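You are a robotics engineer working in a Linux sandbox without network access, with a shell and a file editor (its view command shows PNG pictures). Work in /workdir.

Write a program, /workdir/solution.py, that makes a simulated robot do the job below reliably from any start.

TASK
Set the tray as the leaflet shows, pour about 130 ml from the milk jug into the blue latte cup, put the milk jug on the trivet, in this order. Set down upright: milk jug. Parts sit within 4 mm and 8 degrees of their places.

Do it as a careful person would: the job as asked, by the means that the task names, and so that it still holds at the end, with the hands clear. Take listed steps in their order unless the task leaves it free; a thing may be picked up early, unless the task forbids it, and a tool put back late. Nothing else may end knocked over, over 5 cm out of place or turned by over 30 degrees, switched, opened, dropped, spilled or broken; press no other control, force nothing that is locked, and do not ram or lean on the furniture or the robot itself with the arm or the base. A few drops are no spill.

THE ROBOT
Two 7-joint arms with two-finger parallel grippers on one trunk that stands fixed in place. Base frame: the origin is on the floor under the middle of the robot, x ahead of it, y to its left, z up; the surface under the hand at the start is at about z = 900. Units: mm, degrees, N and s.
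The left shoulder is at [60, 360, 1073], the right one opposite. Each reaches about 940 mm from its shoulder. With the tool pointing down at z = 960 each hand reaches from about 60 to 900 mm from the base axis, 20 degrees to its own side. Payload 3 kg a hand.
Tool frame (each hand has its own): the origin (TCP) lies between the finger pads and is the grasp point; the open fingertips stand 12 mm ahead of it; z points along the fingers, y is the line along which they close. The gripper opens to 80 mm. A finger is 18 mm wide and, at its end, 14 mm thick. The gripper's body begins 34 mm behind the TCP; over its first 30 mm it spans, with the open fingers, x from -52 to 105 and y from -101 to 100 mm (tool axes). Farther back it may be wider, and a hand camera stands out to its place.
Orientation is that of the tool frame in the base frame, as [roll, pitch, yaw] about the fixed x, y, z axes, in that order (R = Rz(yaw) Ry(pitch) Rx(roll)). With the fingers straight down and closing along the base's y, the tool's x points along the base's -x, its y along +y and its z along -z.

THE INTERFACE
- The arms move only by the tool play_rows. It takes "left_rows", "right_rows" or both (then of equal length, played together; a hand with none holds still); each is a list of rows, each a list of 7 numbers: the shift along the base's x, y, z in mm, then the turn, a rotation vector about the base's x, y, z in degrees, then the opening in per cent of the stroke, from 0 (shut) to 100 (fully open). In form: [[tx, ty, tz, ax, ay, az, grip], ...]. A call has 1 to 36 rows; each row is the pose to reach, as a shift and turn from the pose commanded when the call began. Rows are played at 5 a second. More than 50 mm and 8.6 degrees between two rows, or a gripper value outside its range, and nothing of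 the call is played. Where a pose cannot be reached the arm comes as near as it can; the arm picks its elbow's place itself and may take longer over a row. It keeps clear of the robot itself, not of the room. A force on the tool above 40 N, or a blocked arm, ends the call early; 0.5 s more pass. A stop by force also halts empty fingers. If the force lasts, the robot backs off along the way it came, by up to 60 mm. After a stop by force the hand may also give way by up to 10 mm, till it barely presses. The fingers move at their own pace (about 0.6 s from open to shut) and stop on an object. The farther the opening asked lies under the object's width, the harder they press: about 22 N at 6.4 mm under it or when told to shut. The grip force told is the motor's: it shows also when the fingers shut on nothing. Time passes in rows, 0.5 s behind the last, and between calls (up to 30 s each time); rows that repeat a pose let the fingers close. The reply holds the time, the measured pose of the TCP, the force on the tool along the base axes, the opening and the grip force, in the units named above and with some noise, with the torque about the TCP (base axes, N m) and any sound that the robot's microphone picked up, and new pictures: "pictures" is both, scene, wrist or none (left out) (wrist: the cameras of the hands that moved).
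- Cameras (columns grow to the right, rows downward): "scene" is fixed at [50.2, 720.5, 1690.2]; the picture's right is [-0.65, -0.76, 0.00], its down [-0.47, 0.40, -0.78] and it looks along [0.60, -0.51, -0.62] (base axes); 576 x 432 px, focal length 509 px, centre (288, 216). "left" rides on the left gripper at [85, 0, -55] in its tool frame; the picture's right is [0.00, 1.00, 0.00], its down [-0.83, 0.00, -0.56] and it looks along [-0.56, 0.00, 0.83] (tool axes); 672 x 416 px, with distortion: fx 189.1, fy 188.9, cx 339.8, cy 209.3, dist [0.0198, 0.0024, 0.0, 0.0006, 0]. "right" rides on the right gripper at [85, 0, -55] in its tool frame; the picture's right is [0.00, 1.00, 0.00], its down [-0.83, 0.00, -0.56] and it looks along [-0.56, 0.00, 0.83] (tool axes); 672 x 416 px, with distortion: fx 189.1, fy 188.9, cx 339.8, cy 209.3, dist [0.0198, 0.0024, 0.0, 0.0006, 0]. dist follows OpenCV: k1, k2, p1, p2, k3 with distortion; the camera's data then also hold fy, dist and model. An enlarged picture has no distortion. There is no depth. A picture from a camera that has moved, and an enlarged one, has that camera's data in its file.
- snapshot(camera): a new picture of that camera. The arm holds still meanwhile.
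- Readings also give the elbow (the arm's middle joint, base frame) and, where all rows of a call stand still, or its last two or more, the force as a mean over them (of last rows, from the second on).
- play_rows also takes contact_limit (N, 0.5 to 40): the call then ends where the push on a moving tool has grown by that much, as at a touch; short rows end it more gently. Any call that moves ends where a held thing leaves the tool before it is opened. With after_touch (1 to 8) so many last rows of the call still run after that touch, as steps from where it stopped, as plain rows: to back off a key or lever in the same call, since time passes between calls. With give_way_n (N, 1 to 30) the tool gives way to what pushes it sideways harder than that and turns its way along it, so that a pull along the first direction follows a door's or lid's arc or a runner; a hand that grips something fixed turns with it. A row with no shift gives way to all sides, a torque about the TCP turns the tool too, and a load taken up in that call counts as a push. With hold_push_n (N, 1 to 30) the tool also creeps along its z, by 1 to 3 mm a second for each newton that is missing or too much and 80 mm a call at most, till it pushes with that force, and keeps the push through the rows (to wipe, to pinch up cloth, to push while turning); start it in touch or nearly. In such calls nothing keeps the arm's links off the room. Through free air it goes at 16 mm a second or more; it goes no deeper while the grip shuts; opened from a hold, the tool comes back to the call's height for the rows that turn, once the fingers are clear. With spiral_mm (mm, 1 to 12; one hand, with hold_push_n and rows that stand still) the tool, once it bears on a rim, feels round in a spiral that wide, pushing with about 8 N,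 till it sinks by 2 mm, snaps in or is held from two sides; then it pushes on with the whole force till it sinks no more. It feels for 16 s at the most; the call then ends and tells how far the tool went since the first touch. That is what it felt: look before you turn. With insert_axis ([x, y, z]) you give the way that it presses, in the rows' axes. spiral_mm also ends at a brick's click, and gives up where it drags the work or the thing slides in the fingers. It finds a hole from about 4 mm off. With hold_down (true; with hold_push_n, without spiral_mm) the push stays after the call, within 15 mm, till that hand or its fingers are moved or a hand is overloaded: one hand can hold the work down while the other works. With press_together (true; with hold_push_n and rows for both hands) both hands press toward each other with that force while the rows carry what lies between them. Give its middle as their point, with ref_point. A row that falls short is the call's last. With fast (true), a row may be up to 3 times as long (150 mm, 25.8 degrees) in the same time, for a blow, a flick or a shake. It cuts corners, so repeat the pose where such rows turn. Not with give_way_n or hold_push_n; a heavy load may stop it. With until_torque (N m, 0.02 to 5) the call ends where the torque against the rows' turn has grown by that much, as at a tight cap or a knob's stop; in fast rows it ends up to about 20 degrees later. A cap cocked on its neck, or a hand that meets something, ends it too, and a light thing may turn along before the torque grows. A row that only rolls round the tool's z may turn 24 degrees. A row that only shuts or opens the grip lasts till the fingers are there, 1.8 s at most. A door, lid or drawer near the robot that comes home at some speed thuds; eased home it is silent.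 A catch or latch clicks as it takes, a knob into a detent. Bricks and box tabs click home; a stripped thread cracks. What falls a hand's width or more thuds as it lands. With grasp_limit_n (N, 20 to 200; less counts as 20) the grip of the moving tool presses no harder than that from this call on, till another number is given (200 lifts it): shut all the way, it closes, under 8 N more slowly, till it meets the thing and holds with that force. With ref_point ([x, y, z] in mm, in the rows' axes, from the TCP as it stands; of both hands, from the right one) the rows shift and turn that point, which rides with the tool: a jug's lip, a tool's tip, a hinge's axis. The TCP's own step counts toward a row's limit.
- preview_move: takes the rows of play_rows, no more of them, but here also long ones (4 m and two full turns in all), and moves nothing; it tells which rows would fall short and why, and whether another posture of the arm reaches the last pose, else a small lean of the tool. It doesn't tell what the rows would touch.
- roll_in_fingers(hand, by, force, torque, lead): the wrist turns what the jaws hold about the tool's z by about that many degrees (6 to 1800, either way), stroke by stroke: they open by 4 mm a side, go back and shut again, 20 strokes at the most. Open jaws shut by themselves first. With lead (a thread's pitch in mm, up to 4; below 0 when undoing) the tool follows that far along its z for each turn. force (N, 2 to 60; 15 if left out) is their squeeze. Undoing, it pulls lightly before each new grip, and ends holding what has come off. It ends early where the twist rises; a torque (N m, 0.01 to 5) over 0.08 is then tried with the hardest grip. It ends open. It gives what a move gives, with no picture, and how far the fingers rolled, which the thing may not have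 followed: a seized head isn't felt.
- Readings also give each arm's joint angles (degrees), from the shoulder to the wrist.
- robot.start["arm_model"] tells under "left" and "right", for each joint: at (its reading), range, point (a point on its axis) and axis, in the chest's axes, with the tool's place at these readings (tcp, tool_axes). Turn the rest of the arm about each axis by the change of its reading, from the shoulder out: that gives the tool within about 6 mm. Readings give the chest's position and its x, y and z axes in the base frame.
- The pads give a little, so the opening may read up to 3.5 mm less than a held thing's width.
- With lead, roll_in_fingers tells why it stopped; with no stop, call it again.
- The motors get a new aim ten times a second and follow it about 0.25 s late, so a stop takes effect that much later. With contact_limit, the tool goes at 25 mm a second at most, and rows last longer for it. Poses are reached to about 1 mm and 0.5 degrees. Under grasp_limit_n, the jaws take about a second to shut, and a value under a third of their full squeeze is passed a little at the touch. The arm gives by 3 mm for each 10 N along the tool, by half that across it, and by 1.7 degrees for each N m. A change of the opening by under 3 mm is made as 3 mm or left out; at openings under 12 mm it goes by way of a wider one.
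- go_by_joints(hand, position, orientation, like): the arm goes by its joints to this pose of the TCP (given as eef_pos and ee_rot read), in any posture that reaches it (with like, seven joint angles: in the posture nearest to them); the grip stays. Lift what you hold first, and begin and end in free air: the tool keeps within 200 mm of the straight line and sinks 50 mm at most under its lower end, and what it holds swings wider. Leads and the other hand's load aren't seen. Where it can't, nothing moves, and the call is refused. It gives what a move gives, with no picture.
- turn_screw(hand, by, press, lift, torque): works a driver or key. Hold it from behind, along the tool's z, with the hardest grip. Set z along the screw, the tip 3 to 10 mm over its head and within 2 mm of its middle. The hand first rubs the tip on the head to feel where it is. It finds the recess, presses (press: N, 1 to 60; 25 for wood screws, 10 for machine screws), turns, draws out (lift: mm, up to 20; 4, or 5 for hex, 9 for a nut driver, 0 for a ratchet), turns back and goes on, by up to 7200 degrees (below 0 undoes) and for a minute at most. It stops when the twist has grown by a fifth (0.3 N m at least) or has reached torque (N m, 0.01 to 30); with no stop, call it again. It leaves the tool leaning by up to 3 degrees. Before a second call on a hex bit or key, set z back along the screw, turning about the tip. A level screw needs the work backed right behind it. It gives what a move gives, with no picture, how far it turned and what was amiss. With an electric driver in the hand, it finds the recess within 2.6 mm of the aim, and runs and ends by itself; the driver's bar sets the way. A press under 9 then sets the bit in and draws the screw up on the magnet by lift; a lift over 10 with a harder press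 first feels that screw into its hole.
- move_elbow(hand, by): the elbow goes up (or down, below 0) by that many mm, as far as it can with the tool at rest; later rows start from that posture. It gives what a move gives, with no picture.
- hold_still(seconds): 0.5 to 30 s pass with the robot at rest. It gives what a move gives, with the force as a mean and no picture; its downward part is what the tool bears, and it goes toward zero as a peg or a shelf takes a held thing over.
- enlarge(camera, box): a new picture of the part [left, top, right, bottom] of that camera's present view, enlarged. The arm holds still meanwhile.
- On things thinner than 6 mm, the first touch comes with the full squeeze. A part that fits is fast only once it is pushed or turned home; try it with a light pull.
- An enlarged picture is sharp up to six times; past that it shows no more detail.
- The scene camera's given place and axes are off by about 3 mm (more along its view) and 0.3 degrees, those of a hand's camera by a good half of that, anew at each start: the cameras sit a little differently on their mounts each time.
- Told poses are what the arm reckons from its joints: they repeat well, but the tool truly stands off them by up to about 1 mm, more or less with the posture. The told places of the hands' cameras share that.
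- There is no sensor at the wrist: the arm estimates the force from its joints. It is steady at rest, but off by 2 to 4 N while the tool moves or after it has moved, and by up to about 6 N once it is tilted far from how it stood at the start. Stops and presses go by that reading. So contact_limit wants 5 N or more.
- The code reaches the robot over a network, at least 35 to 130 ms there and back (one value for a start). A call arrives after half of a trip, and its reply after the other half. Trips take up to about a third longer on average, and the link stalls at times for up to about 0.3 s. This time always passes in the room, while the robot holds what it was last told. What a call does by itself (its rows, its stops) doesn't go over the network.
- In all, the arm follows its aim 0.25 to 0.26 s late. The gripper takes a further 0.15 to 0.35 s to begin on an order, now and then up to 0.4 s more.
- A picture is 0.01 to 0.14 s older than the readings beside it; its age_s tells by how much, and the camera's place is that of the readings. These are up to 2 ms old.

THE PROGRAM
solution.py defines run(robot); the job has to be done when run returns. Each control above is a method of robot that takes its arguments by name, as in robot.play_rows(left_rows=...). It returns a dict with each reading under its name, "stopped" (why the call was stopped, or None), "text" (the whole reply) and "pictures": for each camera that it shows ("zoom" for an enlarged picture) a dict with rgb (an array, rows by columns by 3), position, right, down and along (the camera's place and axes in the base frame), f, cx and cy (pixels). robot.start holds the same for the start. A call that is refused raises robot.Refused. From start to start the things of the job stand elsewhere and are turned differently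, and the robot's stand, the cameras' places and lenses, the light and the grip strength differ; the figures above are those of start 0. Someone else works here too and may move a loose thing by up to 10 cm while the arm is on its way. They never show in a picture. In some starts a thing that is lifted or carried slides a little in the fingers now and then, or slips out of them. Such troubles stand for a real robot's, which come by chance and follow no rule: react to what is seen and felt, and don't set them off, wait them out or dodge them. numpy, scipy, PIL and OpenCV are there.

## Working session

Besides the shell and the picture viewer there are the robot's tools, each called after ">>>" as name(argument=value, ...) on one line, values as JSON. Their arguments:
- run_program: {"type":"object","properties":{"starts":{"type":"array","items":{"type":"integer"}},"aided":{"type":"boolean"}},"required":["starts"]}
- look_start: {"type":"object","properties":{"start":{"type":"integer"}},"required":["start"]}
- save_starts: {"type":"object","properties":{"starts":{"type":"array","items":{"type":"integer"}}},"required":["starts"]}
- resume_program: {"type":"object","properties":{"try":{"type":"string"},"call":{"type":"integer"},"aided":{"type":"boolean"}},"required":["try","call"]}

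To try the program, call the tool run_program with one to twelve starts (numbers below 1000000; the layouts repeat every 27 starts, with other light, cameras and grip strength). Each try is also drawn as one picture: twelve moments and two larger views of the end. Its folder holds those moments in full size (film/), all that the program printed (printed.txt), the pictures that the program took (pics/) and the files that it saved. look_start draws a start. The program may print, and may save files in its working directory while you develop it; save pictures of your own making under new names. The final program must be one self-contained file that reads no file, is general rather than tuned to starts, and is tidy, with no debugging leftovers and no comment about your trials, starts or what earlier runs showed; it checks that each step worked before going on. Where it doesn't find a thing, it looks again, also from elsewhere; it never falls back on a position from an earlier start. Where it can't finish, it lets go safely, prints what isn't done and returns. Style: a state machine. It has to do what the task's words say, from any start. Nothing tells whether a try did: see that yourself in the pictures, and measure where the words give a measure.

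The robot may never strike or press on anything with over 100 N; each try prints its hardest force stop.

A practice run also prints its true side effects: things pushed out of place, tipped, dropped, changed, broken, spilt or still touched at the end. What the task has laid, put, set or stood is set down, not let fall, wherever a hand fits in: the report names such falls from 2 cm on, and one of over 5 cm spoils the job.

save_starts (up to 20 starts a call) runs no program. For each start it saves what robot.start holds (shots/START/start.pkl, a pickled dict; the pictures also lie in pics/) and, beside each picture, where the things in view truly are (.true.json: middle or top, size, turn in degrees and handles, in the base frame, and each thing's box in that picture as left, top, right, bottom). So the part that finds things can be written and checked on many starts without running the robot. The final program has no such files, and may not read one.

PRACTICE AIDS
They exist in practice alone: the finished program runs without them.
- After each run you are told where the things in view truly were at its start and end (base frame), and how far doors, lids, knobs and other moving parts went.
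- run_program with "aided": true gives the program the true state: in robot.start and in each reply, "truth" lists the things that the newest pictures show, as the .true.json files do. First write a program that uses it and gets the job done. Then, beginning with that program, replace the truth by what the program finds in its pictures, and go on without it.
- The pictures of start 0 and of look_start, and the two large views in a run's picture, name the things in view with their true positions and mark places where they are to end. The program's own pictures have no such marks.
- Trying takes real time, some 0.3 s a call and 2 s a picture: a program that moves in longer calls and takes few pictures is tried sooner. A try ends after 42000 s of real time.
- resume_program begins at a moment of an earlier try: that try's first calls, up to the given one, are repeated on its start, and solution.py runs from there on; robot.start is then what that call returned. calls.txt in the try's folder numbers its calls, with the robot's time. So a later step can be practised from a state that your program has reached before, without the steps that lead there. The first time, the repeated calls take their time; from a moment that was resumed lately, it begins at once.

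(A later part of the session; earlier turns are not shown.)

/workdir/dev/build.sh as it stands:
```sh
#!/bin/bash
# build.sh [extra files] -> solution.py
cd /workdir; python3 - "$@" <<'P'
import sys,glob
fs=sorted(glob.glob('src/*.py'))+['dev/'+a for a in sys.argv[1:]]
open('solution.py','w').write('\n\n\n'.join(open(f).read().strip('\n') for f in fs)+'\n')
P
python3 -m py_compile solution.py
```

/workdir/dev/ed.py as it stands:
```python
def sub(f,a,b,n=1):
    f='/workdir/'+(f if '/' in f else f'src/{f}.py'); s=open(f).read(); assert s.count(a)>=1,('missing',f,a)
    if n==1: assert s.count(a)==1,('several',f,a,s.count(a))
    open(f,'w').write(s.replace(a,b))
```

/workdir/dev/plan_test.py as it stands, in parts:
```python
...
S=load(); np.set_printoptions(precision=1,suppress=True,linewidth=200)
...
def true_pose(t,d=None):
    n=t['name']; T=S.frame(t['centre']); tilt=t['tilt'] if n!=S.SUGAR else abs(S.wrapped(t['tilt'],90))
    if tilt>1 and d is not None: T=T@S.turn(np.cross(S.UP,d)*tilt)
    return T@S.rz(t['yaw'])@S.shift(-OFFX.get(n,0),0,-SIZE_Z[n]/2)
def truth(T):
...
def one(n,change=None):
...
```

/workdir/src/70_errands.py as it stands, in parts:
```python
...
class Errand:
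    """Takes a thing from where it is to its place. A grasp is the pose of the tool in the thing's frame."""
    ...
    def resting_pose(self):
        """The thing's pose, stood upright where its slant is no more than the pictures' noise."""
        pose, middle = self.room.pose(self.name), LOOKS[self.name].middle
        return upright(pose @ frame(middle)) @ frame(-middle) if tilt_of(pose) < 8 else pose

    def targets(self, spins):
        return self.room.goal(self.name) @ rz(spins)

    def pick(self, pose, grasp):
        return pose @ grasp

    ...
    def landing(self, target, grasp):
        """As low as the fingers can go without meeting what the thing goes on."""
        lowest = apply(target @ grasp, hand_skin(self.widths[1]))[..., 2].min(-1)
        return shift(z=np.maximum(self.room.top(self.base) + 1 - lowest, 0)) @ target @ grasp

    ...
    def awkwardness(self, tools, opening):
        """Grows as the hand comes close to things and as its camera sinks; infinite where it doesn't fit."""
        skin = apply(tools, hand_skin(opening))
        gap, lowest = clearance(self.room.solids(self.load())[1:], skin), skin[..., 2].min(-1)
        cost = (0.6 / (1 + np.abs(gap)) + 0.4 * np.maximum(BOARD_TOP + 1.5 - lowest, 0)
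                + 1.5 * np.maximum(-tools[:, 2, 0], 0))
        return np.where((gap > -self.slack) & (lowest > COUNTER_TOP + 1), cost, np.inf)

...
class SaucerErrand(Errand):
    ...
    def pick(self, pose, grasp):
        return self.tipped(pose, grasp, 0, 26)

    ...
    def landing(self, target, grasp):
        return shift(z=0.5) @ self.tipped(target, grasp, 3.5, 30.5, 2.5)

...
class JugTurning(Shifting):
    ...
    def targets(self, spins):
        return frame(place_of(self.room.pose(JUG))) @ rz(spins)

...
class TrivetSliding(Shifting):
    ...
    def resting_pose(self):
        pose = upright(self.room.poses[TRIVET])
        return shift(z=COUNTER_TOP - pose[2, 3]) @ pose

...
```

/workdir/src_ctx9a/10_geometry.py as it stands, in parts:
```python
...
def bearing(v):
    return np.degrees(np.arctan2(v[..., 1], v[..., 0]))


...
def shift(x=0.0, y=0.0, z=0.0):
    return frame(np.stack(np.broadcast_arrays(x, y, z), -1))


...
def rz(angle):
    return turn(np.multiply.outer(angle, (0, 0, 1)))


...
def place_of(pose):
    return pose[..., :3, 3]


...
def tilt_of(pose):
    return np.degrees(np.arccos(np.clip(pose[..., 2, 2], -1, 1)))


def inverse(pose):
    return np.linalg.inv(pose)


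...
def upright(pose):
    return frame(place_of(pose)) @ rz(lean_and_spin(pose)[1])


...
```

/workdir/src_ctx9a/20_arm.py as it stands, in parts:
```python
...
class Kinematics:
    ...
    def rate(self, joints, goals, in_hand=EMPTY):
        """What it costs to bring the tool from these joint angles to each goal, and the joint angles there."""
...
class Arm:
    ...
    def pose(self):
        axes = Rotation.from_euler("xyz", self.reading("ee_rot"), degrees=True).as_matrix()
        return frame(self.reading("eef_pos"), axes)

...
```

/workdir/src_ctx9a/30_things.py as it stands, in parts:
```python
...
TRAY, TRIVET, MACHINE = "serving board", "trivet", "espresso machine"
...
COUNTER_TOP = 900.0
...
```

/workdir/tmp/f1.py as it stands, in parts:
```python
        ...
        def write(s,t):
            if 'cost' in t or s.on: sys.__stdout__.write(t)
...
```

>>> look_start(start=43)

```text
time_s: 0.0
left_eef_pos: [561.2, 312.3, 1338.0]
left_ee_rot: [-180.0, 0.0, -180.0]
left_contact_force: [0.0, 0.0, 0.0]
left_moment: [0.0, 0.0, 0.0]
left_opening: 80.0
left_grip_force: 0.0
left_joint angles: [3.2, -5.4, 2.0, 85.2, 0.2, 100.3, 5.2]
left_elbow: [112.0, 353.9, 1394.9]
right_eef_pos: [477.0, -89.3, 1328.4]
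right_ee_rot: [180.0, 0.0, -180.0]
right_contact_force: [0.0, 0.0, 0.0]
right_moment: [0.0, 0.0, 0.0]
right_opening: 80.0
right_grip_force: 0.1
right_joint angles: [26.7, -7.4, 5.6, 88.8, 0.7, 98.5, 32.4]
right_elbow: [93.1, -334.1, 1396.9]
chest position: [0.1, 0.1, 1072.8]
chest axes: [[1.0, -0.0002, 0.0], [0.0002, 1.0, 0.0], [0.0, 0.0, 1.0]]
head pan, tilt: [5.3, 34.9]
pictures: runs/029_start43/pics/000_scene.png, runs/029_start43/pics/000_right.png, runs/029_start43/pics/000_left.png
```

View /workdir/runs/029_start43/pics/000_scene.png

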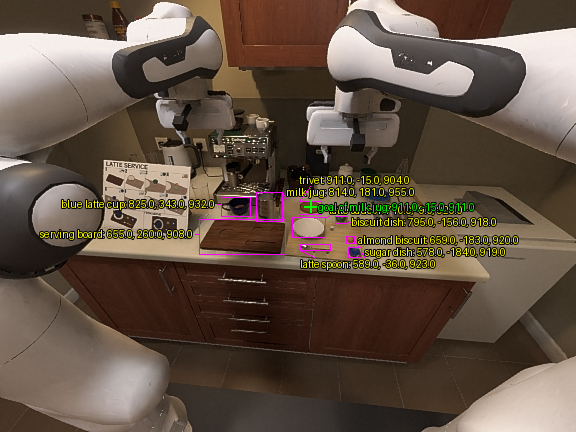

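```bash
cd /workdir; export OMP_NUM_THREADS=1 OPENBLAS_NUM_THREADS=1; bash dev/build.sh; cat > tmp/q2.py <<'P'
import sys; sys.path.insert(0,'/workdir/dev')
import plan_test as T
from plan_test import *
n=int(sys.argv[1])
opt=S.Errand.options; cnt=[0]
def options(s,arm,d):
    o=opt(s,arm,d)
    if isinstance(s,S.TrivetSliding) and cnt[0]<4:
        cnt[0]+=1
        picks=s.pick(s.resting_pose(),s.grasps); c=d+s.awkwardness(picks,s.opening)+s.awkwardness(picks@S.shift(z=-35),s.opening)
        ok=np.isfinite(c); st,j=arm.kinematics.rate(arm.joints,picks[ok]); ok2=np.isfinite(st)
        print(arm.side,'way %.0f'%S.bearing(s.way),'free',ok.sum(),'reach',ok2.sum())
        for g,jj in zip(s.grasps[ok][ok2],j[ok2]):
            L=s.landing(s.targets(s.spins),g[None]); print('  ',S.place_of(g).round(),'tilt %.0f head %.0f'%(S.tilt_of(g@S.EMPTY),S.bearing(g[:3,2])),jj.round(),s.awkwardness(L,32),arm.kinematics.rate(jj,L,S.inverse(g[None]))[0])
    return o
S.Errand.options=options
one(n)
P
python3 tmp/q2.py 16 | uniq | head -50;  bash dev/build.sh y0.py
```

```text
16 left way 95 free 72 reach 0
right way 95 free 72 reach 1
   [ 8. -0. 23.] tilt 42 head 180 [   9.   72.   27.   45.  -32.   25. -175.] [inf] [inf]
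left way 107 free 72 reach 0
right way 107 free 72 reach 1
   [ 8. -0. 23.] tilt 42 head 180 [   9.   72.   27.   45.  -32.   25. -175.] [inf] [inf]
trivet: there is no way to take the trivet
Done, with 129 ml of milk.
    l26 [r post True 255] r8 l12 l0 l12 r0 l26 l0 r88 hd -15.0 strain 1.0 calls 209 relax 25 t 459 cpu 52
```

```bash
cd /workdir/dev; export OMP_NUM_THREADS=1 OPENBLAS_NUM_THREADS=1; python3 - <<'P'
from ed import sub
sub('70_errands','''        pose = upright(self.room.poses[TRIVET])
        return shift(z=COUNTER_TOP - pose[2, 3]) @ pose
''','''        return shift(*self.room.poses[TRIVET][:2, 3], COUNTER_TOP)
''')
P
cd ..; bash dev/build.sh;  python3 tmp/q2.py 16 | uniq | cut -c1-150 | tail -12; python3 dev/plan_test.py 5 | uniq;  bash dev/build.sh y0.py
```

```text
   [-42.   0.  23.] tilt 42 head 0 [  17.   65.   17.   51.  -56.   35. -122.] [inf] [0.3]
   [-41.   4.  23.] tilt 42 head -30 [   5.   68.   33.   57.  -44.   22. -167.] [inf] [0.9]
right way 107 free 120 reach 6
   [-7. -4. 23.] tilt 42 head 30 [   8.   73.   29.   45.  -30.   26. -180.] [inf] [inf]
   [-40.   0.  23.] tilt 30 head 0 [  17.   67.   17.   45.  -36.   45. -139.] [inf] [inf]
   [-39.  -3.  23.] tilt 30 head 30 [   8.   66.   28.   51.  -29.   38. -178.] [inf] [0.4]
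   [-42.   0.  23.] tilt 42 head 0 [  18.   60.    9.   59.  -49.   28. -123.] [inf] [0.1]
   [-41.  -4.  23.] tilt 42 head 30 [   5.   62.   27.   64.  -34.   17. -172.] [inf] [0.6]
   [-38.  -7.  23.] tilt 42 head 60 [ 19.  63.   2.  52.  41.  39. 112.] [1.2] [inf]
trivet: the trivet is not where it was
Done, with 129 ml of milk.
    l26 [r post True 255] r8 l12 l0 l12 r0 l26 r42 r42 r42 r42 r42 r42 r42 r42 l0 r88 hd -15.0 strain 1.0 calls 195 relax 17 t 422 cpu 36
5 trivet: the trivet is not where it was
trivet: the trivet is not where it was
Done, with 129 ml of milk.
    l26 r12 r12 r31 l0 l0 l26 l30 l30 l30 l30 l30 l30 l30 l30 l0 r88 hd -15.0 strain 0.4 calls 193 relax 15 t 407 cpu 37
```

```bash
cd /workdir/dev; export OMP_NUM_THREADS=1 OPENBLAS_NUM_THREADS=1; python3 - <<'P'
from ed import sub
sub('70_errands','''        return shift(*self.room.poses[TRIVET][:2, 3], COUNTER_TOP)
''','''        pose = upright(self.room.poses[TRIVET])
        return shift(z=COUNTER_TOP - pose[2, 3]) @ pose
''')
s=open('plan_test.py').read()
s=s.replace("return T@S.rz(t['yaw'])@S.shift","return T@S.rz(t['yaw'] if n!=S.TRIVET else 0)@S.shift")
open('plan_test.py','w').write(s)
P
cd ..; bash dev/build.sh;  python3 dev/plan_test.py 5 16 | uniq;  bash dev/build.sh y0.py; cp -r src src_ctx10a
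```

```text
5 Done, with 129 ml of milk.
    l26 r12 r12 r31 l0 l0 l26 l30 l0 r88 hd -15.0 strain 0.9 calls 172 relax 8 t 336 cpu 19
16 Done, with 129 ml of milk.
    l26 [r post True 255] r8 l12 l0 l12 r0 l26 r42 l0 r88 hd -15.0 strain 1.0 calls 174 relax 10 t 338 cpu 19
```

>>> run_program(starts=[34,35,36,43,44,45,46,52], aided=true)

```text
start 34: the program ran to its end; ended at 738 s after 495 calls; force stops 0; side effects: none; picture: runs/030_start34/film.png
truly, at the start (base frame, mm): serving board middle [593.0, 65.0, 908.0], turned -89.0 degrees; latte saucer middle [668.0, -223.0, 920.0], turned -90.0 degrees; blue latte cup middle [776.0, 134.0, 932.0], turned 110.0 degrees; biscuit dish middle [512.0, -449.0, 921.0], turned 175.0 degrees; sugar dish middle [540.0, -151.0, 919.0], turned -105.0 degrees; almond biscuit middle [500.0, -334.0, 915.0], turned 14.0 degrees; sugar lump middle [622.0, -409.0, 918.0], turned 149.0 degrees; latte spoon middle [548.0, -255.0, 923.0], turned -90.0 degrees; milk jug middle [765.0, -13.0, 955.0], turned -118.0 degrees; trivet middle [847.0, -198.0, 904.0], turned 39.0 degrees; power button middle [902.0, 174.0, 1192.0], slid to -0.0 (shut 0.0, open 2.0); grind button middle [896.0, 174.0, 1168.0], slid to -0.0 (shut 0.0, open 2.0); dose dial middle [893.0, 131.0, 1176.0], turned to 60.0 degrees (shut 0.0, open 60.0); crockery board middle [630.0, -295.0, 909.0], turned -90.0 degrees; program button middle [899.0, 86.0, 1180.0], slid to -0.0 (shut 0.0, open 2.0)
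truly, at the end (base frame, mm): serving board middle [595.0, 65.0, 908.0], turned -89.0 degrees; latte saucer middle [593.0, 144.0, 921.0], turned -72.0 degrees; blue latte cup middle [595.0, 160.0, 951.0], turned 90.0 degrees; biscuit dish middle [629.0, 18.0, 922.0], turned -86.0 degrees; sugar dish middle [629.0, -56.0, 920.0], turned -70.0 degrees; almond biscuit middle [630.0, 18.0, 929.0], turned 173.0 degrees; sugar lump middle [630.0, -56.0, 927.0], turned 89.0 degrees; latte spoon middle [545.0, -15.0, 915.0], turned -90.0 degrees; milk jug middle [769.0, -261.0, 963.0], turned 151.0 degrees; trivet middle [780.0, -267.0, 904.0], turned 42.0 degrees; crockery board middle [582.0, -293.0, 909.0], turned -82.0 degrees; power button middle [902.0, 174.0, 1192.0], slid to -0.0 (shut 0.0, open 2.0); grind button middle [896.0, 174.0, 1168.0], slid to -0.0 (shut 0.0, open 2.0); dose dial middle [893.0, 131.0, 1176.0], turned to 60.0 degrees (shut 0.0, open 60.0); program button middle [899.0, 86.0, 1180.0], slid to -0.0 (shut 0.0, open 2.0)
truly, parts that move: power button slides from 0 (shut) to 2 (open) mm: -0 at the start, -0 to -0 on the way, -0 at the end; grind button slides from 0 (shut) to 2 (open) mm: -0 at the start, -0 to -0 on the way, -0 at the end; dose dial turns from 0 (shut) to 60 (open) degrees: 60 at the start, 60 to 60 on the way, 60 at the end; program button slides from 0 (shut) to 2 (open) mm: -0 at the start, -0 to -0 on the way, -0 at the end; two-cup button slides from 0 (shut) to 2 (open) mm: -0 at the start, -0 to -0 on the way, -0 at the end; one-cup button slides from 0 (shut) to 2 (open) mm: -0 at the start, -0 to -0 on the way, -0 at the end; steam wand turns from 0 (shut) to 45 (open) degrees: -0 at the start, -0 to -0 on the way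, -0 at the end; steam dial turns from 0 (shut) to 60 (open) degrees: 0 at the start, 0 to 0 on the way, 0 at the end
latte saucer: the latte saucer doesn't sit right
latte saucer: the latte saucer doesn't sit right
trivet: the trivet is not where it was
milk jug: only 119 ml are in the cup
Done, with 128 ml of milk.

start 35: the program ran to its end; ended at 514 s after 367 calls; force stops 0; side effects: none; picture: runs/030_start35/film.png
truly, at the start (base frame, mm): serving board middle [605.0, 210.0, 908.0], turned -90.0 degrees; latte saucer middle [706.0, -70.0, 920.0], turned -63.0 degrees; blue latte cup middle [776.0, 284.0, 932.0], turned 110.0 degrees; biscuit dish middle [706.0, -237.0, 921.0], turned 171.0 degrees; sugar dish middle [623.0, -209.0, 919.0], turned -86.0 degrees; almond biscuit middle [630.0, -283.0, 920.0], turned -116.0 degrees; sugar lump middle [752.0, -312.0, 912.0], turned -31.0 degrees; latte spoon middle [546.0, -117.0, 923.0], turned -86.0 degrees; milk jug middle [765.0, 137.0, 955.0], turned -118.0 degrees; trivet middle [882.0, -22.0, 904.0], turned -92.0 degrees; grind button middle [896.0, 324.0, 1168.0], slid to -0.0 (shut 0.0, open 2.0); power button middle [902.0, 324.0, 1192.0], slid to -0.0 (shut 0.0, open 2.0); dose dial middle [893.0, 281.0, 1176.0], turned to 60.0 degrees (shut 0.0, open 60.0); crockery board middle [631.0, -152.0, 909.0], turned -86.0 degrees; program button middle [899.0, 236.0, 1180.0], slid to -0.0 (shut 0.0, open 2.0); one-cup button middle [899.0, 205.0, 1180.0], slid to -0.0 (shut 0.0, open 2.0)
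truly, at the end (base frame, mm): serving board middle [605.0, 210.0, 908.0], turned -90.0 degrees; latte saucer middle [604.0, 287.0, 921.0], turned -75.0 degrees; blue latte cup middle [605.0, 304.0, 951.0], turned 92.0 degrees; biscuit dish middle [640.0, 162.0, 922.0], turned 171.0 degrees; sugar dish middle [640.0, 88.0, 920.0], turned -25.0 degrees; almond biscuit middle [640.0, 162.0, 929.0], turned -80.0 degrees; sugar lump middle [641.0, 88.0, 927.0], turned -1.0 degrees; latte spoon middle [552.0, 130.0, 915.0], turned -87.0 degrees; milk jug middle [875.0, -21.0, 963.0], turned 150.0 degrees; trivet middle [882.0, -22.0, 904.0], turned -92.0 degrees; grind button middle [896.0, 324.0, 1168.0], slid to -0.0 (shut 0.0, open 2.0); power button middle [902.0, 324.0, 1192.0], slid to -0.0 (shut 0.0, open 2.0); dose dial middle [893.0, 281.0, 1176.0], turned to 60.0 degrees (shut 0.0, open 60.0); crockery board middle [631.0, -152.0, 909.0], turned -86.0 degrees; program button middle [899.0, 236.0, 1180.0], slid to -0.0 (shut 0.0, open 2.0); one-cup button middle [899.0, 205.0, 1180.0], slid to -0.0 (shut 0.0, open 2.0)
truly, parts that move: grind button slides from 0 (shut) to 2 (open) mm: -0 at the start, -0 to -0 on the way, -0 at the end; power button slides from 0 (shut) to 2 (open) mm: -0 at the start, -0 to -0 on the way, -0 at the end; dose dial turns from 0 (shut) to 60 (open) degrees: 60 at the start, 60 to 60 on the way, 60 at the end; program button slides from 0 (shut) to 2 (open) mm: -0 at the start, -0 to -0 on the way, -0 at the end; one-cup button slides from 0 (shut) to 2 (open) mm: -0 at the start, -0 to -0 on the way, -0 at the end; two-cup button slides from 0 (shut) to 2 (open) mm: -0 at the start, -0 to -0 on the way, -0 at the end; steam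 wand turns from 0 (shut) to 45 (open) degrees: -0 at the start, -0 to -0 on the way, -0 at the end; steam dial turns from 0 (shut) to 60 (open) degrees: 0 at the start, 0 to 0 on the way, 0 at the end
Done, with 131 ml of milk.

start 36: the program ran to its end; ended at 623 s after 447 calls; force stops 0; side effects: none; picture: runs/030_start36/film.png
truly, at the start (base frame, mm): serving board middle [539.0, 61.0, 908.0], turned -87.0 degrees; latte saucer middle [630.0, -227.0, 920.0], turned -94.0 degrees; blue latte cup middle [726.0, 134.0, 932.0], turned 110.0 degrees; biscuit dish middle [686.0, -439.0, 921.0], turned 29.0 degrees; sugar dish middle [588.0, -343.0, 919.0], turned 166.0 degrees; almond biscuit middle [595.0, -421.0, 920.0], turned -40.0 degrees; sugar lump middle [673.0, -367.0, 918.0], turned -110.0 degrees; latte spoon middle [508.0, -250.0, 923.0], turned -94.0 degrees; milk jug middle [715.0, -13.0, 955.0], turned -118.0 degrees; trivet middle [836.0, -227.0, 904.0], turned -105.0 degrees; dose dial middle [843.0, 131.0, 1176.0], turned to 60.0 degrees (shut 0.0, open 60.0); grind button middle [846.0, 174.0, 1168.0], slid to -0.0 (shut 0.0, open 2.0); power button middle [852.0, 174.0, 1192.0], slid to -0.0 (shut 0.0, open 2.0); program button middle [849.0, 86.0, 1180.0], slid to -0.0 (shut 0.0, open 2.0); one-cup button middle [849.0, 55.0, 1180.0], slid to -0.0 (shut 0.0, open 2.0); two-cup button middle [849.0, 24.0, 1180.0], slid to -0.0 (shut 0.0, open 2.0)
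truly, at the end (base frame, mm): serving board middle [539.0, 61.0, 908.0], turned -87.0 degrees; latte saucer middle [535.0, 139.0, 921.0], turned -113.0 degrees; blue latte cup middle [534.0, 155.0, 951.0], turned 93.0 degrees; biscuit dish middle [575.0, 14.0, 922.0], turned 88.0 degrees; sugar dish middle [578.0, -60.0, 920.0], turned -161.0 degrees; almond biscuit middle [573.0, 14.0, 929.0], turned 33.0 degrees; sugar lump middle [578.0, -60.0, 927.0], turned -87.0 degrees; latte spoon middle [489.0, -22.0, 915.0], turned -85.0 degrees; milk jug middle [796.0, -271.0, 964.0], turned 160.0 degrees; trivet middle [813.0, -281.0, 906.0], turned -74.0 degrees; dose dial middle [843.0, 131.0, 1176.0], turned to 60.0 degrees (shut 0.0, open 60.0); grind button middle [846.0, 174.0, 1168.0], slid to -0.0 (shut 0.0, open 2.0); power button middle [852.0, 174.0, 1192.0], slid to -0.0 (shut 0.0, open 2.0); program button middle [849.0, 86.0, 1180.0], slid to -0.0 (shut 0.0, open 2.0); one-cup button middle [849.0, 55.0, 1180.0], slid to -0.0 (shut 0.0, open 2.0); two-cup button middle [849.0, 24.0, 1180.0], slid to -0.0 (shut 0.0, open 2.0)
truly, parts that move: dose dial turns from 0 (shut) to 60 (open) degrees: 60 at the start, 60 to 60 on the way, 60 at the end; grind button slides from 0 (shut) to 2 (open) mm: -0 at the start, -0 to -0 on the way, -0 at the end; power button slides from 0 (shut) to 2 (open) mm: -0 at the start, -0 to -0 on the way, -0 at the end; program button slides from 0 (shut) to 2 (open) mm: -0 at the start, -0 to -0 on the way, -0 at the end; one-cup button slides from 0 (shut) to 2 (open) mm: -0 at the start, -0 to -0 on the way, -0 at the end; two-cup button slides from 0 (shut) to 2 (open) mm: -0 at the start, -0 to -0 on the way, -0 at the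 end; steam wand turns from 0 (shut) to 45 (open) degrees: -0 at the start, -0 to -0 on the way, -0 at the end; steam dial turns from 0 (shut) to 60 (open) degrees: 0 at the start, 0 to 0 on the way, 0 at the end
sugar lump: the right arm was stopped: stopped in row 5 (right hand): the held thing left the tool; the commanded pose is now the measured one
sugar lump: the sugar lump doesn't sit right
trivet: the trivet is not where it was
Done, with 131 ml of milk.

start 43: the program ran to its end; ended at 590 s after 395 calls; force stops 0; side effects: none; picture: runs/030_start43/film.png
truly, at the start (base frame, mm): serving board middle [655.0, 260.0, 908.0], turned -90.0 degrees; latte saucer middle [710.0, -9.0, 920.0], turned -92.0 degrees; blue latte cup middle [825.0, 343.0, 932.0], turned 108.0 degrees; biscuit dish middle [795.0, -156.0, 918.0], turned -142.0 degrees; sugar dish middle [578.0, -184.0, 919.0], turned 169.0 degrees; almond biscuit middle [659.0, -183.0, 920.0], turned 36.0 degrees; sugar lump middle [725.0, -112.0, 918.0], turned 163.0 degrees; latte spoon middle [589.0, -36.0, 923.0], turned -92.0 degrees; milk jug middle [814.0, 181.0, 955.0], turned -113.0 degrees; trivet middle [911.0, -15.0, 904.0], turned -153.0 degrees; dose dial middle [943.0, 331.0, 1176.0], turned to 60.0 degrees (shut 0.0, open 60.0); program button middle [949.0, 286.0, 1180.0], slid to -0.0 (shut 0.0, open 2.0); power button middle [952.0, 374.0, 1192.0], slid to -0.0 (shut 0.0, open 2.0); one-cup button middle [949.0, 255.0, 1180.0], slid to -0.0 (shut 0.0, open 2.0); grind button middle [946.0, 374.0, 1168.0], slid to -0.0 (shut 0.0, open 2.0); two-cup button middle [949.0, 224.0, 1180.0], slid to -0.0 (shut 0.0, open 2.0)
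truly, at the end (base frame, mm): serving board middle [655.0, 260.0, 908.0], turned -90.0 degrees; latte saucer middle [655.0, 339.0, 921.0], turned -37.0 degrees; blue latte cup middle [655.0, 356.0, 951.0], turned 91.0 degrees; biscuit dish middle [689.0, 212.0, 922.0], turned -114.0 degrees; sugar dish middle [690.0, 138.0, 920.0], turned 175.0 degrees; almond biscuit middle [689.0, 211.0, 929.0], turned 75.0 degrees; sugar lump middle [689.0, 138.0, 927.0], turned -180.0 degrees; latte spoon middle [602.0, 178.0, 915.0], turned -88.0 degrees; milk jug middle [873.0, 33.0, 963.0], turned 150.0 degrees; trivet middle [884.0, 26.0, 904.0], turned -150.0 degrees; dose dial middle [943.0, 331.0, 1176.0], turned to 60.0 degrees (shut 0.0, open 60.0); program button middle [949.0, 286.0, 1180.0], slid to -0.0 (shut 0.0, open 2.0); power button middle [952.0, 374.0, 1192.0], slid to -0.0 (shut 0.0, open 2.0); one-cup button middle [949.0, 255.0, 1180.0], slid to -0.0 (shut 0.0, open 2.0); grind button middle [946.0, 374.0, 1168.0], slid to -0.0 (shut 0.0, open 2.0); two-cup button middle [949.0, 224.0, 1180.0], slid to -0.0 (shut 0.0, open 2.0)
truly, parts that move: dose dial turns from 0 (shut) to 60 (open) degrees: 60 at the start, 60 to 60 on the way, 60 at the end; program button slides from 0 (shut) to 2 (open) mm: -0 at the start, -0 to -0 on the way, -0 at the end; power button slides from 0 (shut) to 2 (open) mm: -0 at the start, -0 to -0 on the way, -0 at the end; one-cup button slides from 0 (shut) to 2 (open) mm: -0 at the start, -0 to -0 on the way, -0 at the end; grind button slides from 0 (shut) to 2 (open) mm: -0 at the start, -0 to -0 on the way, -0 at the end; two-cup button slides from 0 (shut) to 2 (open) mm: -0 at the start, -0 to -0 on the way, -0 at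 the end; steam wand turns from 0 (shut) to 45 (open) degrees: -0 at the start, -0 to -0 on the way, -0 at the end; steam dial turns from 0 (shut) to 60 (open) degrees: 0 at the start, 0 to 0 on the way, 0 at the end
Done, with 129 ml of milk.

start 44: the program ran to its end; ended at 764 s after 520 calls; force stops 0; side effects: none; picture: runs/030_start44/film.png
truly, at the start (base frame, mm): serving board middle [601.0, 210.0, 908.0], turned -90.0 degrees; latte saucer middle [687.0, -75.0, 920.0], turned -88.0 degrees; blue latte cup middle [776.0, 284.0, 932.0], turned 110.0 degrees; biscuit dish middle [761.0, -269.0, 921.0], turned 167.0 degrees; sugar dish middle [659.0, -220.0, 919.0], turned -136.0 degrees; almond biscuit middle [519.0, -78.0, 915.0], turned -86.0 degrees; sugar lump middle [511.0, -158.0, 908.0], turned -153.0 degrees; latte spoon middle [568.0, -110.0, 923.0], turned -88.0 degrees; milk jug middle [765.0, 137.0, 955.0], turned -118.0 degrees; trivet middle [888.0, -24.0, 904.0], turned 179.0 degrees; dose dial middle [893.0, 281.0, 1176.0], turned to 60.0 degrees (shut 0.0, open 60.0); power button middle [902.0, 324.0, 1192.0], slid to -0.0 (shut 0.0, open 2.0); grind button middle [896.0, 324.0, 1168.0], slid to -0.0 (shut 0.0, open 2.0); program button middle [899.0, 236.0, 1180.0], slid to -0.0 (shut 0.0, open 2.0); one-cup button middle [899.0, 205.0, 1180.0], slid to -0.0 (shut 0.0, open 2.0); two-cup button middle [899.0, 174.0, 1180.0], slid to -0.0 (shut 0.0, open 2.0)
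truly, at the end (base frame, mm): serving board middle [601.0, 210.0, 908.0], turned -90.0 degrees; latte saucer middle [603.0, 289.0, 921.0], turned -12.0 degrees; blue latte cup middle [604.0, 306.0, 951.0], turned 87.0 degrees; biscuit dish middle [635.0, 163.0, 922.0], turned -130.0 degrees; sugar dish middle [634.0, 89.0, 920.0], turned -92.0 degrees; almond biscuit middle [633.0, 162.0, 929.0], turned -83.0 degrees; sugar lump middle [633.0, 88.0, 927.0], turned 115.0 degrees; latte spoon middle [550.0, 132.0, 915.0], turned -92.0 degrees; milk jug middle [879.0, -19.0, 963.0], turned 149.0 degrees; trivet middle [888.0, -24.0, 904.0], turned 179.0 degrees; dose dial middle [893.0, 281.0, 1176.0], turned to 60.0 degrees (shut 0.0, open 60.0); power button middle [902.0, 324.0, 1192.0], slid to -0.0 (shut 0.0, open 2.0); grind button middle [896.0, 324.0, 1168.0], slid to -0.0 (shut 0.0, open 2.0); program button middle [899.0, 236.0, 1180.0], slid to -0.0 (shut 0.0, open 2.0); one-cup button middle [899.0, 205.0, 1180.0], slid to -0.0 (shut 0.0, open 2.0); two-cup button middle [899.0, 174.0, 1180.0], slid to -0.0 (shut 0.0, open 2.0)
truly, parts that move: dose dial turns from 0 (shut) to 60 (open) degrees: 60 at the start, 60 to 60 on the way, 60 at the end; power button slides from 0 (shut) to 2 (open) mm: -0 at the start, -0 to -0 on the way, -0 at the end; grind button slides from 0 (shut) to 2 (open) mm: -0 at the start, -0 to -0 on the way, -0 at the end; program button slides from 0 (shut) to 2 (open) mm: -0 at the start, -0 to -0 on the way, -0 at the end; one-cup button slides from 0 (shut) to 2 (open) mm: -0 at the start, -0 to -0 on the way, -0 at the end; two-cup button slides from 0 (shut) to 2 (open) mm: -0 at the start, -0 to -0 on the way, -0 at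 the end; steam wand turns from 0 (shut) to 45 (open) degrees: -0 at the start, -0 to -0 on the way, -0 at the end; steam dial turns from 0 (shut) to 60 (open) degrees: 0 at the start, 0 to 0 on the way, 0 at the end
latte saucer: the right arm was stopped: stopped in row 6 (right hand): the held thing left the tool; the commanded pose is now the measured one
latte saucer: the right arm was stopped: stopped in row 5 (right hand): the held thing left the tool; the commanded pose is now the measured one
latte saucer: the latte saucer is not where it was
latte saucer: the right arm was stopped: stopped in row 6 (right hand): the held thing left the tool; the commanded pose is now the measured one
latte saucer: the left arm was stopped: stopped in row 5 (left hand): the held thing left the tool; the commanded pose is now the measured one
biscuit dish: the right arm fell short
biscuit dish: the right arm has no way out
Done, with 131 ml of milk.

start 45: the program ran to its end; ended at 570 s after 403 calls; force stops 0; side effects: none; picture: runs/030_start45/film.png
truly, at the start (base frame, mm): serving board middle [539.0, 232.0, 908.0], turned -88.0 degrees; latte saucer middle [633.0, -65.0, 920.0], turned 4.0 degrees; blue latte cup middle [726.0, 284.0, 932.0], turned 110.0 degrees; biscuit dish middle [647.0, -210.0, 921.0], turned -91.0 degrees; sugar dish middle [458.0, -224.0, 919.0], turned 7.0 degrees; almond biscuit middle [655.0, -288.0, 920.0], turned 51.0 degrees; sugar lump middle [607.0, -323.0, 908.0], turned 15.0 degrees; latte spoon middle [495.0, -109.0, 923.0], turned -91.0 degrees; milk jug middle [714.0, 125.0, 955.0], turned -112.0 degrees; trivet middle [857.0, -71.0, 904.0], turned 69.0 degrees; dose dial middle [843.0, 281.0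, 1176.0], turned to 60.0 degrees (shut 0.0, open 60.0); grind button middle [846.0, 324.0, 1168.0], slid to -0.0 (shut 0.0, open 2.0); power button middle [852.0, 324.0, 1192.0], slid to -0.0 (shut 0.0, open 2.0); program button middle [849.0, 236.0, 1180.0], slid to -0.0 (shut 0.0, open 2.0); one-cup button middle [849.0, 205.0, 1180.0], slid to -0.0 (shut 0.0, open 2.0); two-cup button middle [849.0, 174.0, 1180.0], slid to -0.0 (shut 0.0, open 2.0)
truly, at the end (base frame, mm): serving board middle [539.0, 232.0, 908.0], turned -88.0 degrees; latte saucer middle [537.0, 311.0, 921.0], turned 46.0 degrees; blue latte cup middle [538.0, 327.0, 951.0], turned 92.0 degrees; biscuit dish middle [576.0, 184.0, 922.0], turned -46.0 degrees; sugar dish middle [577.0, 110.0, 920.0], turned 73.0 degrees; almond biscuit middle [575.0, 185.0, 929.0], turned 115.0 degrees; sugar lump middle [577.0, 110.0, 927.0], turned 2.0 degrees; latte spoon middle [489.0, 151.0, 915.0], turned -86.0 degrees; milk jug middle [846.0, -22.0, 963.0], turned 151.0 degrees; trivet middle [856.0, -27.0, 904.0], turned 69.0 degrees; dose dial middle [843.0, 281.0, 1176.0], turned to 60.0 degrees (shut 0.0, open 60.0); grind button middle [846.0, 324.0, 1168.0], slid to -0.0 (shut 0.0, open 2.0); power button middle [852.0, 324.0, 1192.0], slid to -0.0 (shut 0.0, open 2.0); program button middle [849.0, 236.0, 1180.0], slid to -0.0 (shut 0.0, open 2.0); one-cup button middle [849.0, 205.0, 1180.0], slid to -0.0 (shut 0.0, open 2.0); two-cup button middle [849.0, 174.0, 1180.0], slid to -0.0 (shut 0.0, open 2.0)
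truly, parts that move: dose dial turns from 0 (shut) to 60 (open) degrees: 60 at the start, 60 to 60 on the way, 60 at the end; grind button slides from 0 (shut) to 2 (open) mm: -0 at the start, -0 to -0 on the way, -0 at the end; power button slides from 0 (shut) to 2 (open) mm: -0 at the start, -0 to -0 on the way, -0 at the end; program button slides from 0 (shut) to 2 (open) mm: -0 at the start, -0 to -0 on the way, -0 at the end; one-cup button slides from 0 (shut) to 2 (open) mm: -0 at the start, -0 to -0 on the way, -0 at the end; two-cup button slides from 0 (shut) to 2 (open) mm: -0 at the start, -0 to -0 on the way, -0 at the end; steam wand turns from 0 (shut) to 45 (open) degrees: -0 at the start, -0 to -0 on the way, -0 at the end; top coffee cabinet drawer slides from 0 (shut) to 475 (open) mm: 0 at the start, 0 to 0 on the way, 0 at the end
milk jug: only 118 ml are in the cup
Done, with 128 ml of milk.

start 46: the program ran to its end; ended at 913 s after 563 calls; force stops 0; side effects: none; picture: runs/030_start46/film.png
truly, at the start (base frame, mm): serving board middle [495.0, 112.0, 908.0], turned -87.0 degrees; latte saucer middle [568.0, -173.0, 920.0], turned -90.0 degrees; blue latte cup middle [676.0, 184.0, 932.0], turned 110.0 degrees; biscuit dish middle [502.0, -398.0, 921.0], turned 100.0 degrees; sugar dish middle [450.0, -318.0, 919.0], turned 1.0 degrees; almond biscuit middle [616.0, -362.0, 920.0], turned -176.0 degrees; sugar lump middle [603.0, -413.0, 912.0], turned -146.0 degrees; latte spoon middle [448.0, -205.0, 923.0], turned -90.0 degrees; milk jug middle [665.0, 37.0, 955.0], turned -118.0 degrees; trivet middle [759.0, -154.0, 904.0], turned -36.0 degrees; power button middle [802.0, 224.0, 1192.0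], slid to -0.0 (shut 0.0, open 2.0); grind button middle [796.0, 224.0, 1168.0], slid to -0.0 (shut 0.0, open 2.0); dose dial middle [793.0, 181.0, 1176.0], turned to 60.0 degrees (shut 0.0, open 60.0); program button middle [799.0, 136.0, 1180.0], slid to -0.0 (shut 0.0, open 2.0); one-cup button middle [799.0, 105.0, 1180.0], slid to -0.0 (shut 0.0, open 2.0); two-cup button middle [799.0, 74.0, 1180.0], slid to -0.0 (shut 0.0, open 2.0)
truly, at the end (base frame, mm): serving board middle [413.0, 382.0, 908.0], turned -83.0 degrees; latte saucer middle [404.0, 459.0, 921.0], turned -35.0 degrees; blue latte cup middle [402.0, 475.0, 951.0], turned 99.0 degrees; biscuit dish middle [502.0, -398.0, 921.0], turned 100.0 degrees; sugar dish middle [462.0, 265.0, 920.0], turned -125.0 degrees; almond biscuit middle [616.0, -362.0, 920.0], turned -176.0 degrees; sugar lump middle [461.0, 264.0, 927.0], turned -83.0 degrees; latte spoon middle [448.0, -205.0, 923.0], turned -90.0 degrees; milk jug middle [744.0, -105.0, 963.0], turned 157.0 degrees; trivet middle [752.0, -110.0, 904.0], turned -36.0 degrees; power button middle [802.0, 224.0, 1192.0], slid to -0.0 (shut 0.0, open 2.0); grind button middle [796.0, 224.0, 1168.0], slid to -0.0 (shut 0.0, open 2.0); dose dial middle [793.0, 181.0, 1176.0], turned to 60.0 degrees (shut 0.0, open 60.0); program button middle [799.0, 136.0, 1180.0], slid to -0.0 (shut 0.0, open 2.0); one-cup button middle [799.0, 105.0, 1180.0], slid to -0.0 (shut 0.0, open 2.0); two-cup button middle [799.0, 74.0, 1180.0], slid to -0.0 (shut 0.0, open 2.0)
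truly, parts that move: power button slides from 0 (shut) to 2 (open) mm: -0 at the start, -0 to -0 on the way, -0 at the end; grind button slides from 0 (shut) to 2 (open) mm: -0 at the start, -0 to -0 on the way, -0 at the end; dose dial turns from 0 (shut) to 60 (open) degrees: 60 at the start, 60 to 60 on the way, 60 at the end; program button slides from 0 (shut) to 2 (open) mm: -0 at the start, -0 to -0 on the way, -0 at the end; one-cup button slides from 0 (shut) to 2 (open) mm: -0 at the start, -0 to -0 on the way, -0 at the end; two-cup button slides from 0 (shut) to 2 (open) mm: -0 at the start, -0 to -0 on the way, -0 at the end; steam wand turns from 0 (shut) to 45 (open) degrees: -0 at the start, -0 to -0 on the way, -0 at the end; steam dial turns from 0 (shut) to 60 (open) degrees: 0 at the start, 0 to 0 on the way, 0 at the end
latte saucer: the serving board is not where it was
biscuit dish: the right arm has no way out
biscuit dish: there is no way to take the biscuit dish
biscuit dish: there is no way to take the biscuit dish
biscuit dish: there is no way to take the biscuit dish
biscuit dish: there is no way to take the biscuit dish
biscuit dish: there is no way to take the biscuit dish
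biscuit dish: there is no way to take the biscuit dish
biscuit dish: there is no way to take the biscuit dish
sugar lump: the sugar lump is not where it was
sugar lump: the sugar lump is not where it was
latte spoon: there is no way to take the latte spoon
latte spoon: there is no way to take the latte spoon
latte spoon: there is no way to take the latte spoon
latte spoon: there is no way to take the latte spoon
latte spoon: there is no way to take the latte spoon
latte spoon: there is no way to take the latte spoon
latte spoon: there is no way to take the latte spoon
latte spoon: there is no way to take the latte spoon
milk jug: go_by_joints was refused: it found no way there; nothing moved
Not done: the biscuit dish is not in its place; the almond biscuit is not in its place; the latte spoon is not in its place

start 52: the program ran to its end; ended at 679 s after 473 calls; force stops 0; side effects: none; picture: runs/030_start52/film.png
truly, at the start (base frame, mm): serving board middle [555.0, 210.0, 908.0], turned -90.0 degrees; latte saucer middle [635.0, -87.0, 920.0], turned 157.0 degrees; blue latte cup middle [726.0, 284.0, 932.0], turned 110.0 degrees; biscuit dish middle [704.0, -228.0, 919.0], turned -83.0 degrees; sugar dish middle [515.0, -214.0, 919.0], turned 166.0 degrees; almond biscuit middle [660.0, -304.0, 920.0], turned 162.0 degrees; sugar lump middle [507.0, -322.0, 908.0], turned 180.0 degrees; latte spoon middle [499.0, -109.0, 923.0], turned -92.0 degrees; milk jug middle [715.0, 136.0, 955.0], turned -118.0 degrees; trivet middle [851.0, -70.0, 904.0], turned 112.0 degrees; crockery board middle [580.0, -152.0, 909.0], turned -92.0 degrees; dose dial middle [843.0, 281.0, 1176.0], turned to 60.0 degrees (shut 0.0, open 60.0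); grind button middle [846.0, 324.0, 1168.0], slid to -0.0 (shut 0.0, open 2.0); power button middle [852.0, 324.0, 1192.0], slid to -0.0 (shut 0.0, open 2.0); program button middle [849.0, 236.0, 1180.0], slid to -0.0 (shut 0.0, open 2.0); one-cup button middle [849.0, 205.0, 1180.0], slid to -0.0 (shut 0.0, open 2.0)
truly, at the end (base frame, mm): serving board middle [555.0, 210.0, 908.0], turned -90.0 degrees; latte saucer middle [556.0, 287.0, 921.0], turned -122.0 degrees; blue latte cup middle [556.0, 305.0, 951.0], turned 92.0 degrees; biscuit dish middle [590.0, 163.0, 922.0], turned -51.0 degrees; sugar dish middle [590.0, 89.0, 920.0], turned -150.0 degrees; almond biscuit middle [590.0, 163.0, 929.0], turned -124.0 degrees; sugar lump middle [591.0, 87.0, 927.0], turned -178.0 degrees; latte spoon middle [504.0, 132.0, 915.0], turned -91.0 degrees; milk jug middle [850.0, -13.0, 963.0], turned 150.0 degrees; trivet middle [860.0, -20.0, 904.0], turned 112.0 degrees; crockery board middle [580.0, -152.0, 909.0], turned -92.0 degrees; dose dial middle [843.0, 281.0, 1176.0], turned to 60.0 degrees (shut 0.0, open 60.0); grind button middle [846.0, 324.0, 1168.0], slid to -0.0 (shut 0.0, open 2.0); power button middle [852.0, 324.0, 1192.0], slid to -0.0 (shut 0.0, open 2.0); program button middle [849.0, 236.0, 1180.0], slid to -0.0 (shut 0.0, open 2.0); one-cup button middle [849.0, 205.0, 1180.0], slid to -0.0 (shut 0.0, open 2.0)
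truly, parts that move: dose dial turns from 0 (shut) to 60 (open) degrees: 60 at the start, 60 to 60 on the way, 60 at the end; grind button slides from 0 (shut) to 2 (open) mm: -0 at the start, -0 to -0 on the way, -0 at the end; power button slides from 0 (shut) to 2 (open) mm: -0 at the start, -0 to -0 on the way, -0 at the end; program button slides from 0 (shut) to 2 (open) mm: -0 at the start, -0 to -0 on the way, -0 at the end; one-cup button slides from 0 (shut) to 2 (open) mm: -0 at the start, -0 to -0 on the way, -0 at the end; two-cup button slides from 0 (shut) to 2 (open) mm: -0 at the start, -0 to -0 on the way, -0 at the end; steam wand turns from 0 (shut) to 45 (open) degrees: -0 at the start, -0 to -0 on the way, -0 at the end; top coffee cabinet drawer slides from 0 (shut) to 475 (open) mm: 0 at the start, 0 to 0 on the way, 0 at the end
latte saucer: the latte saucer is not where it was
latte saucer: the right arm was stopped: stopped in row 19 (right hand): the held thing left the tool; the commanded pose is now the measured one
latte saucer: the right arm was stopped: stopped in row 5 (right hand): the held thing left the tool; the commanded pose is now the measured one
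Done, with 121 ml of milk.
```

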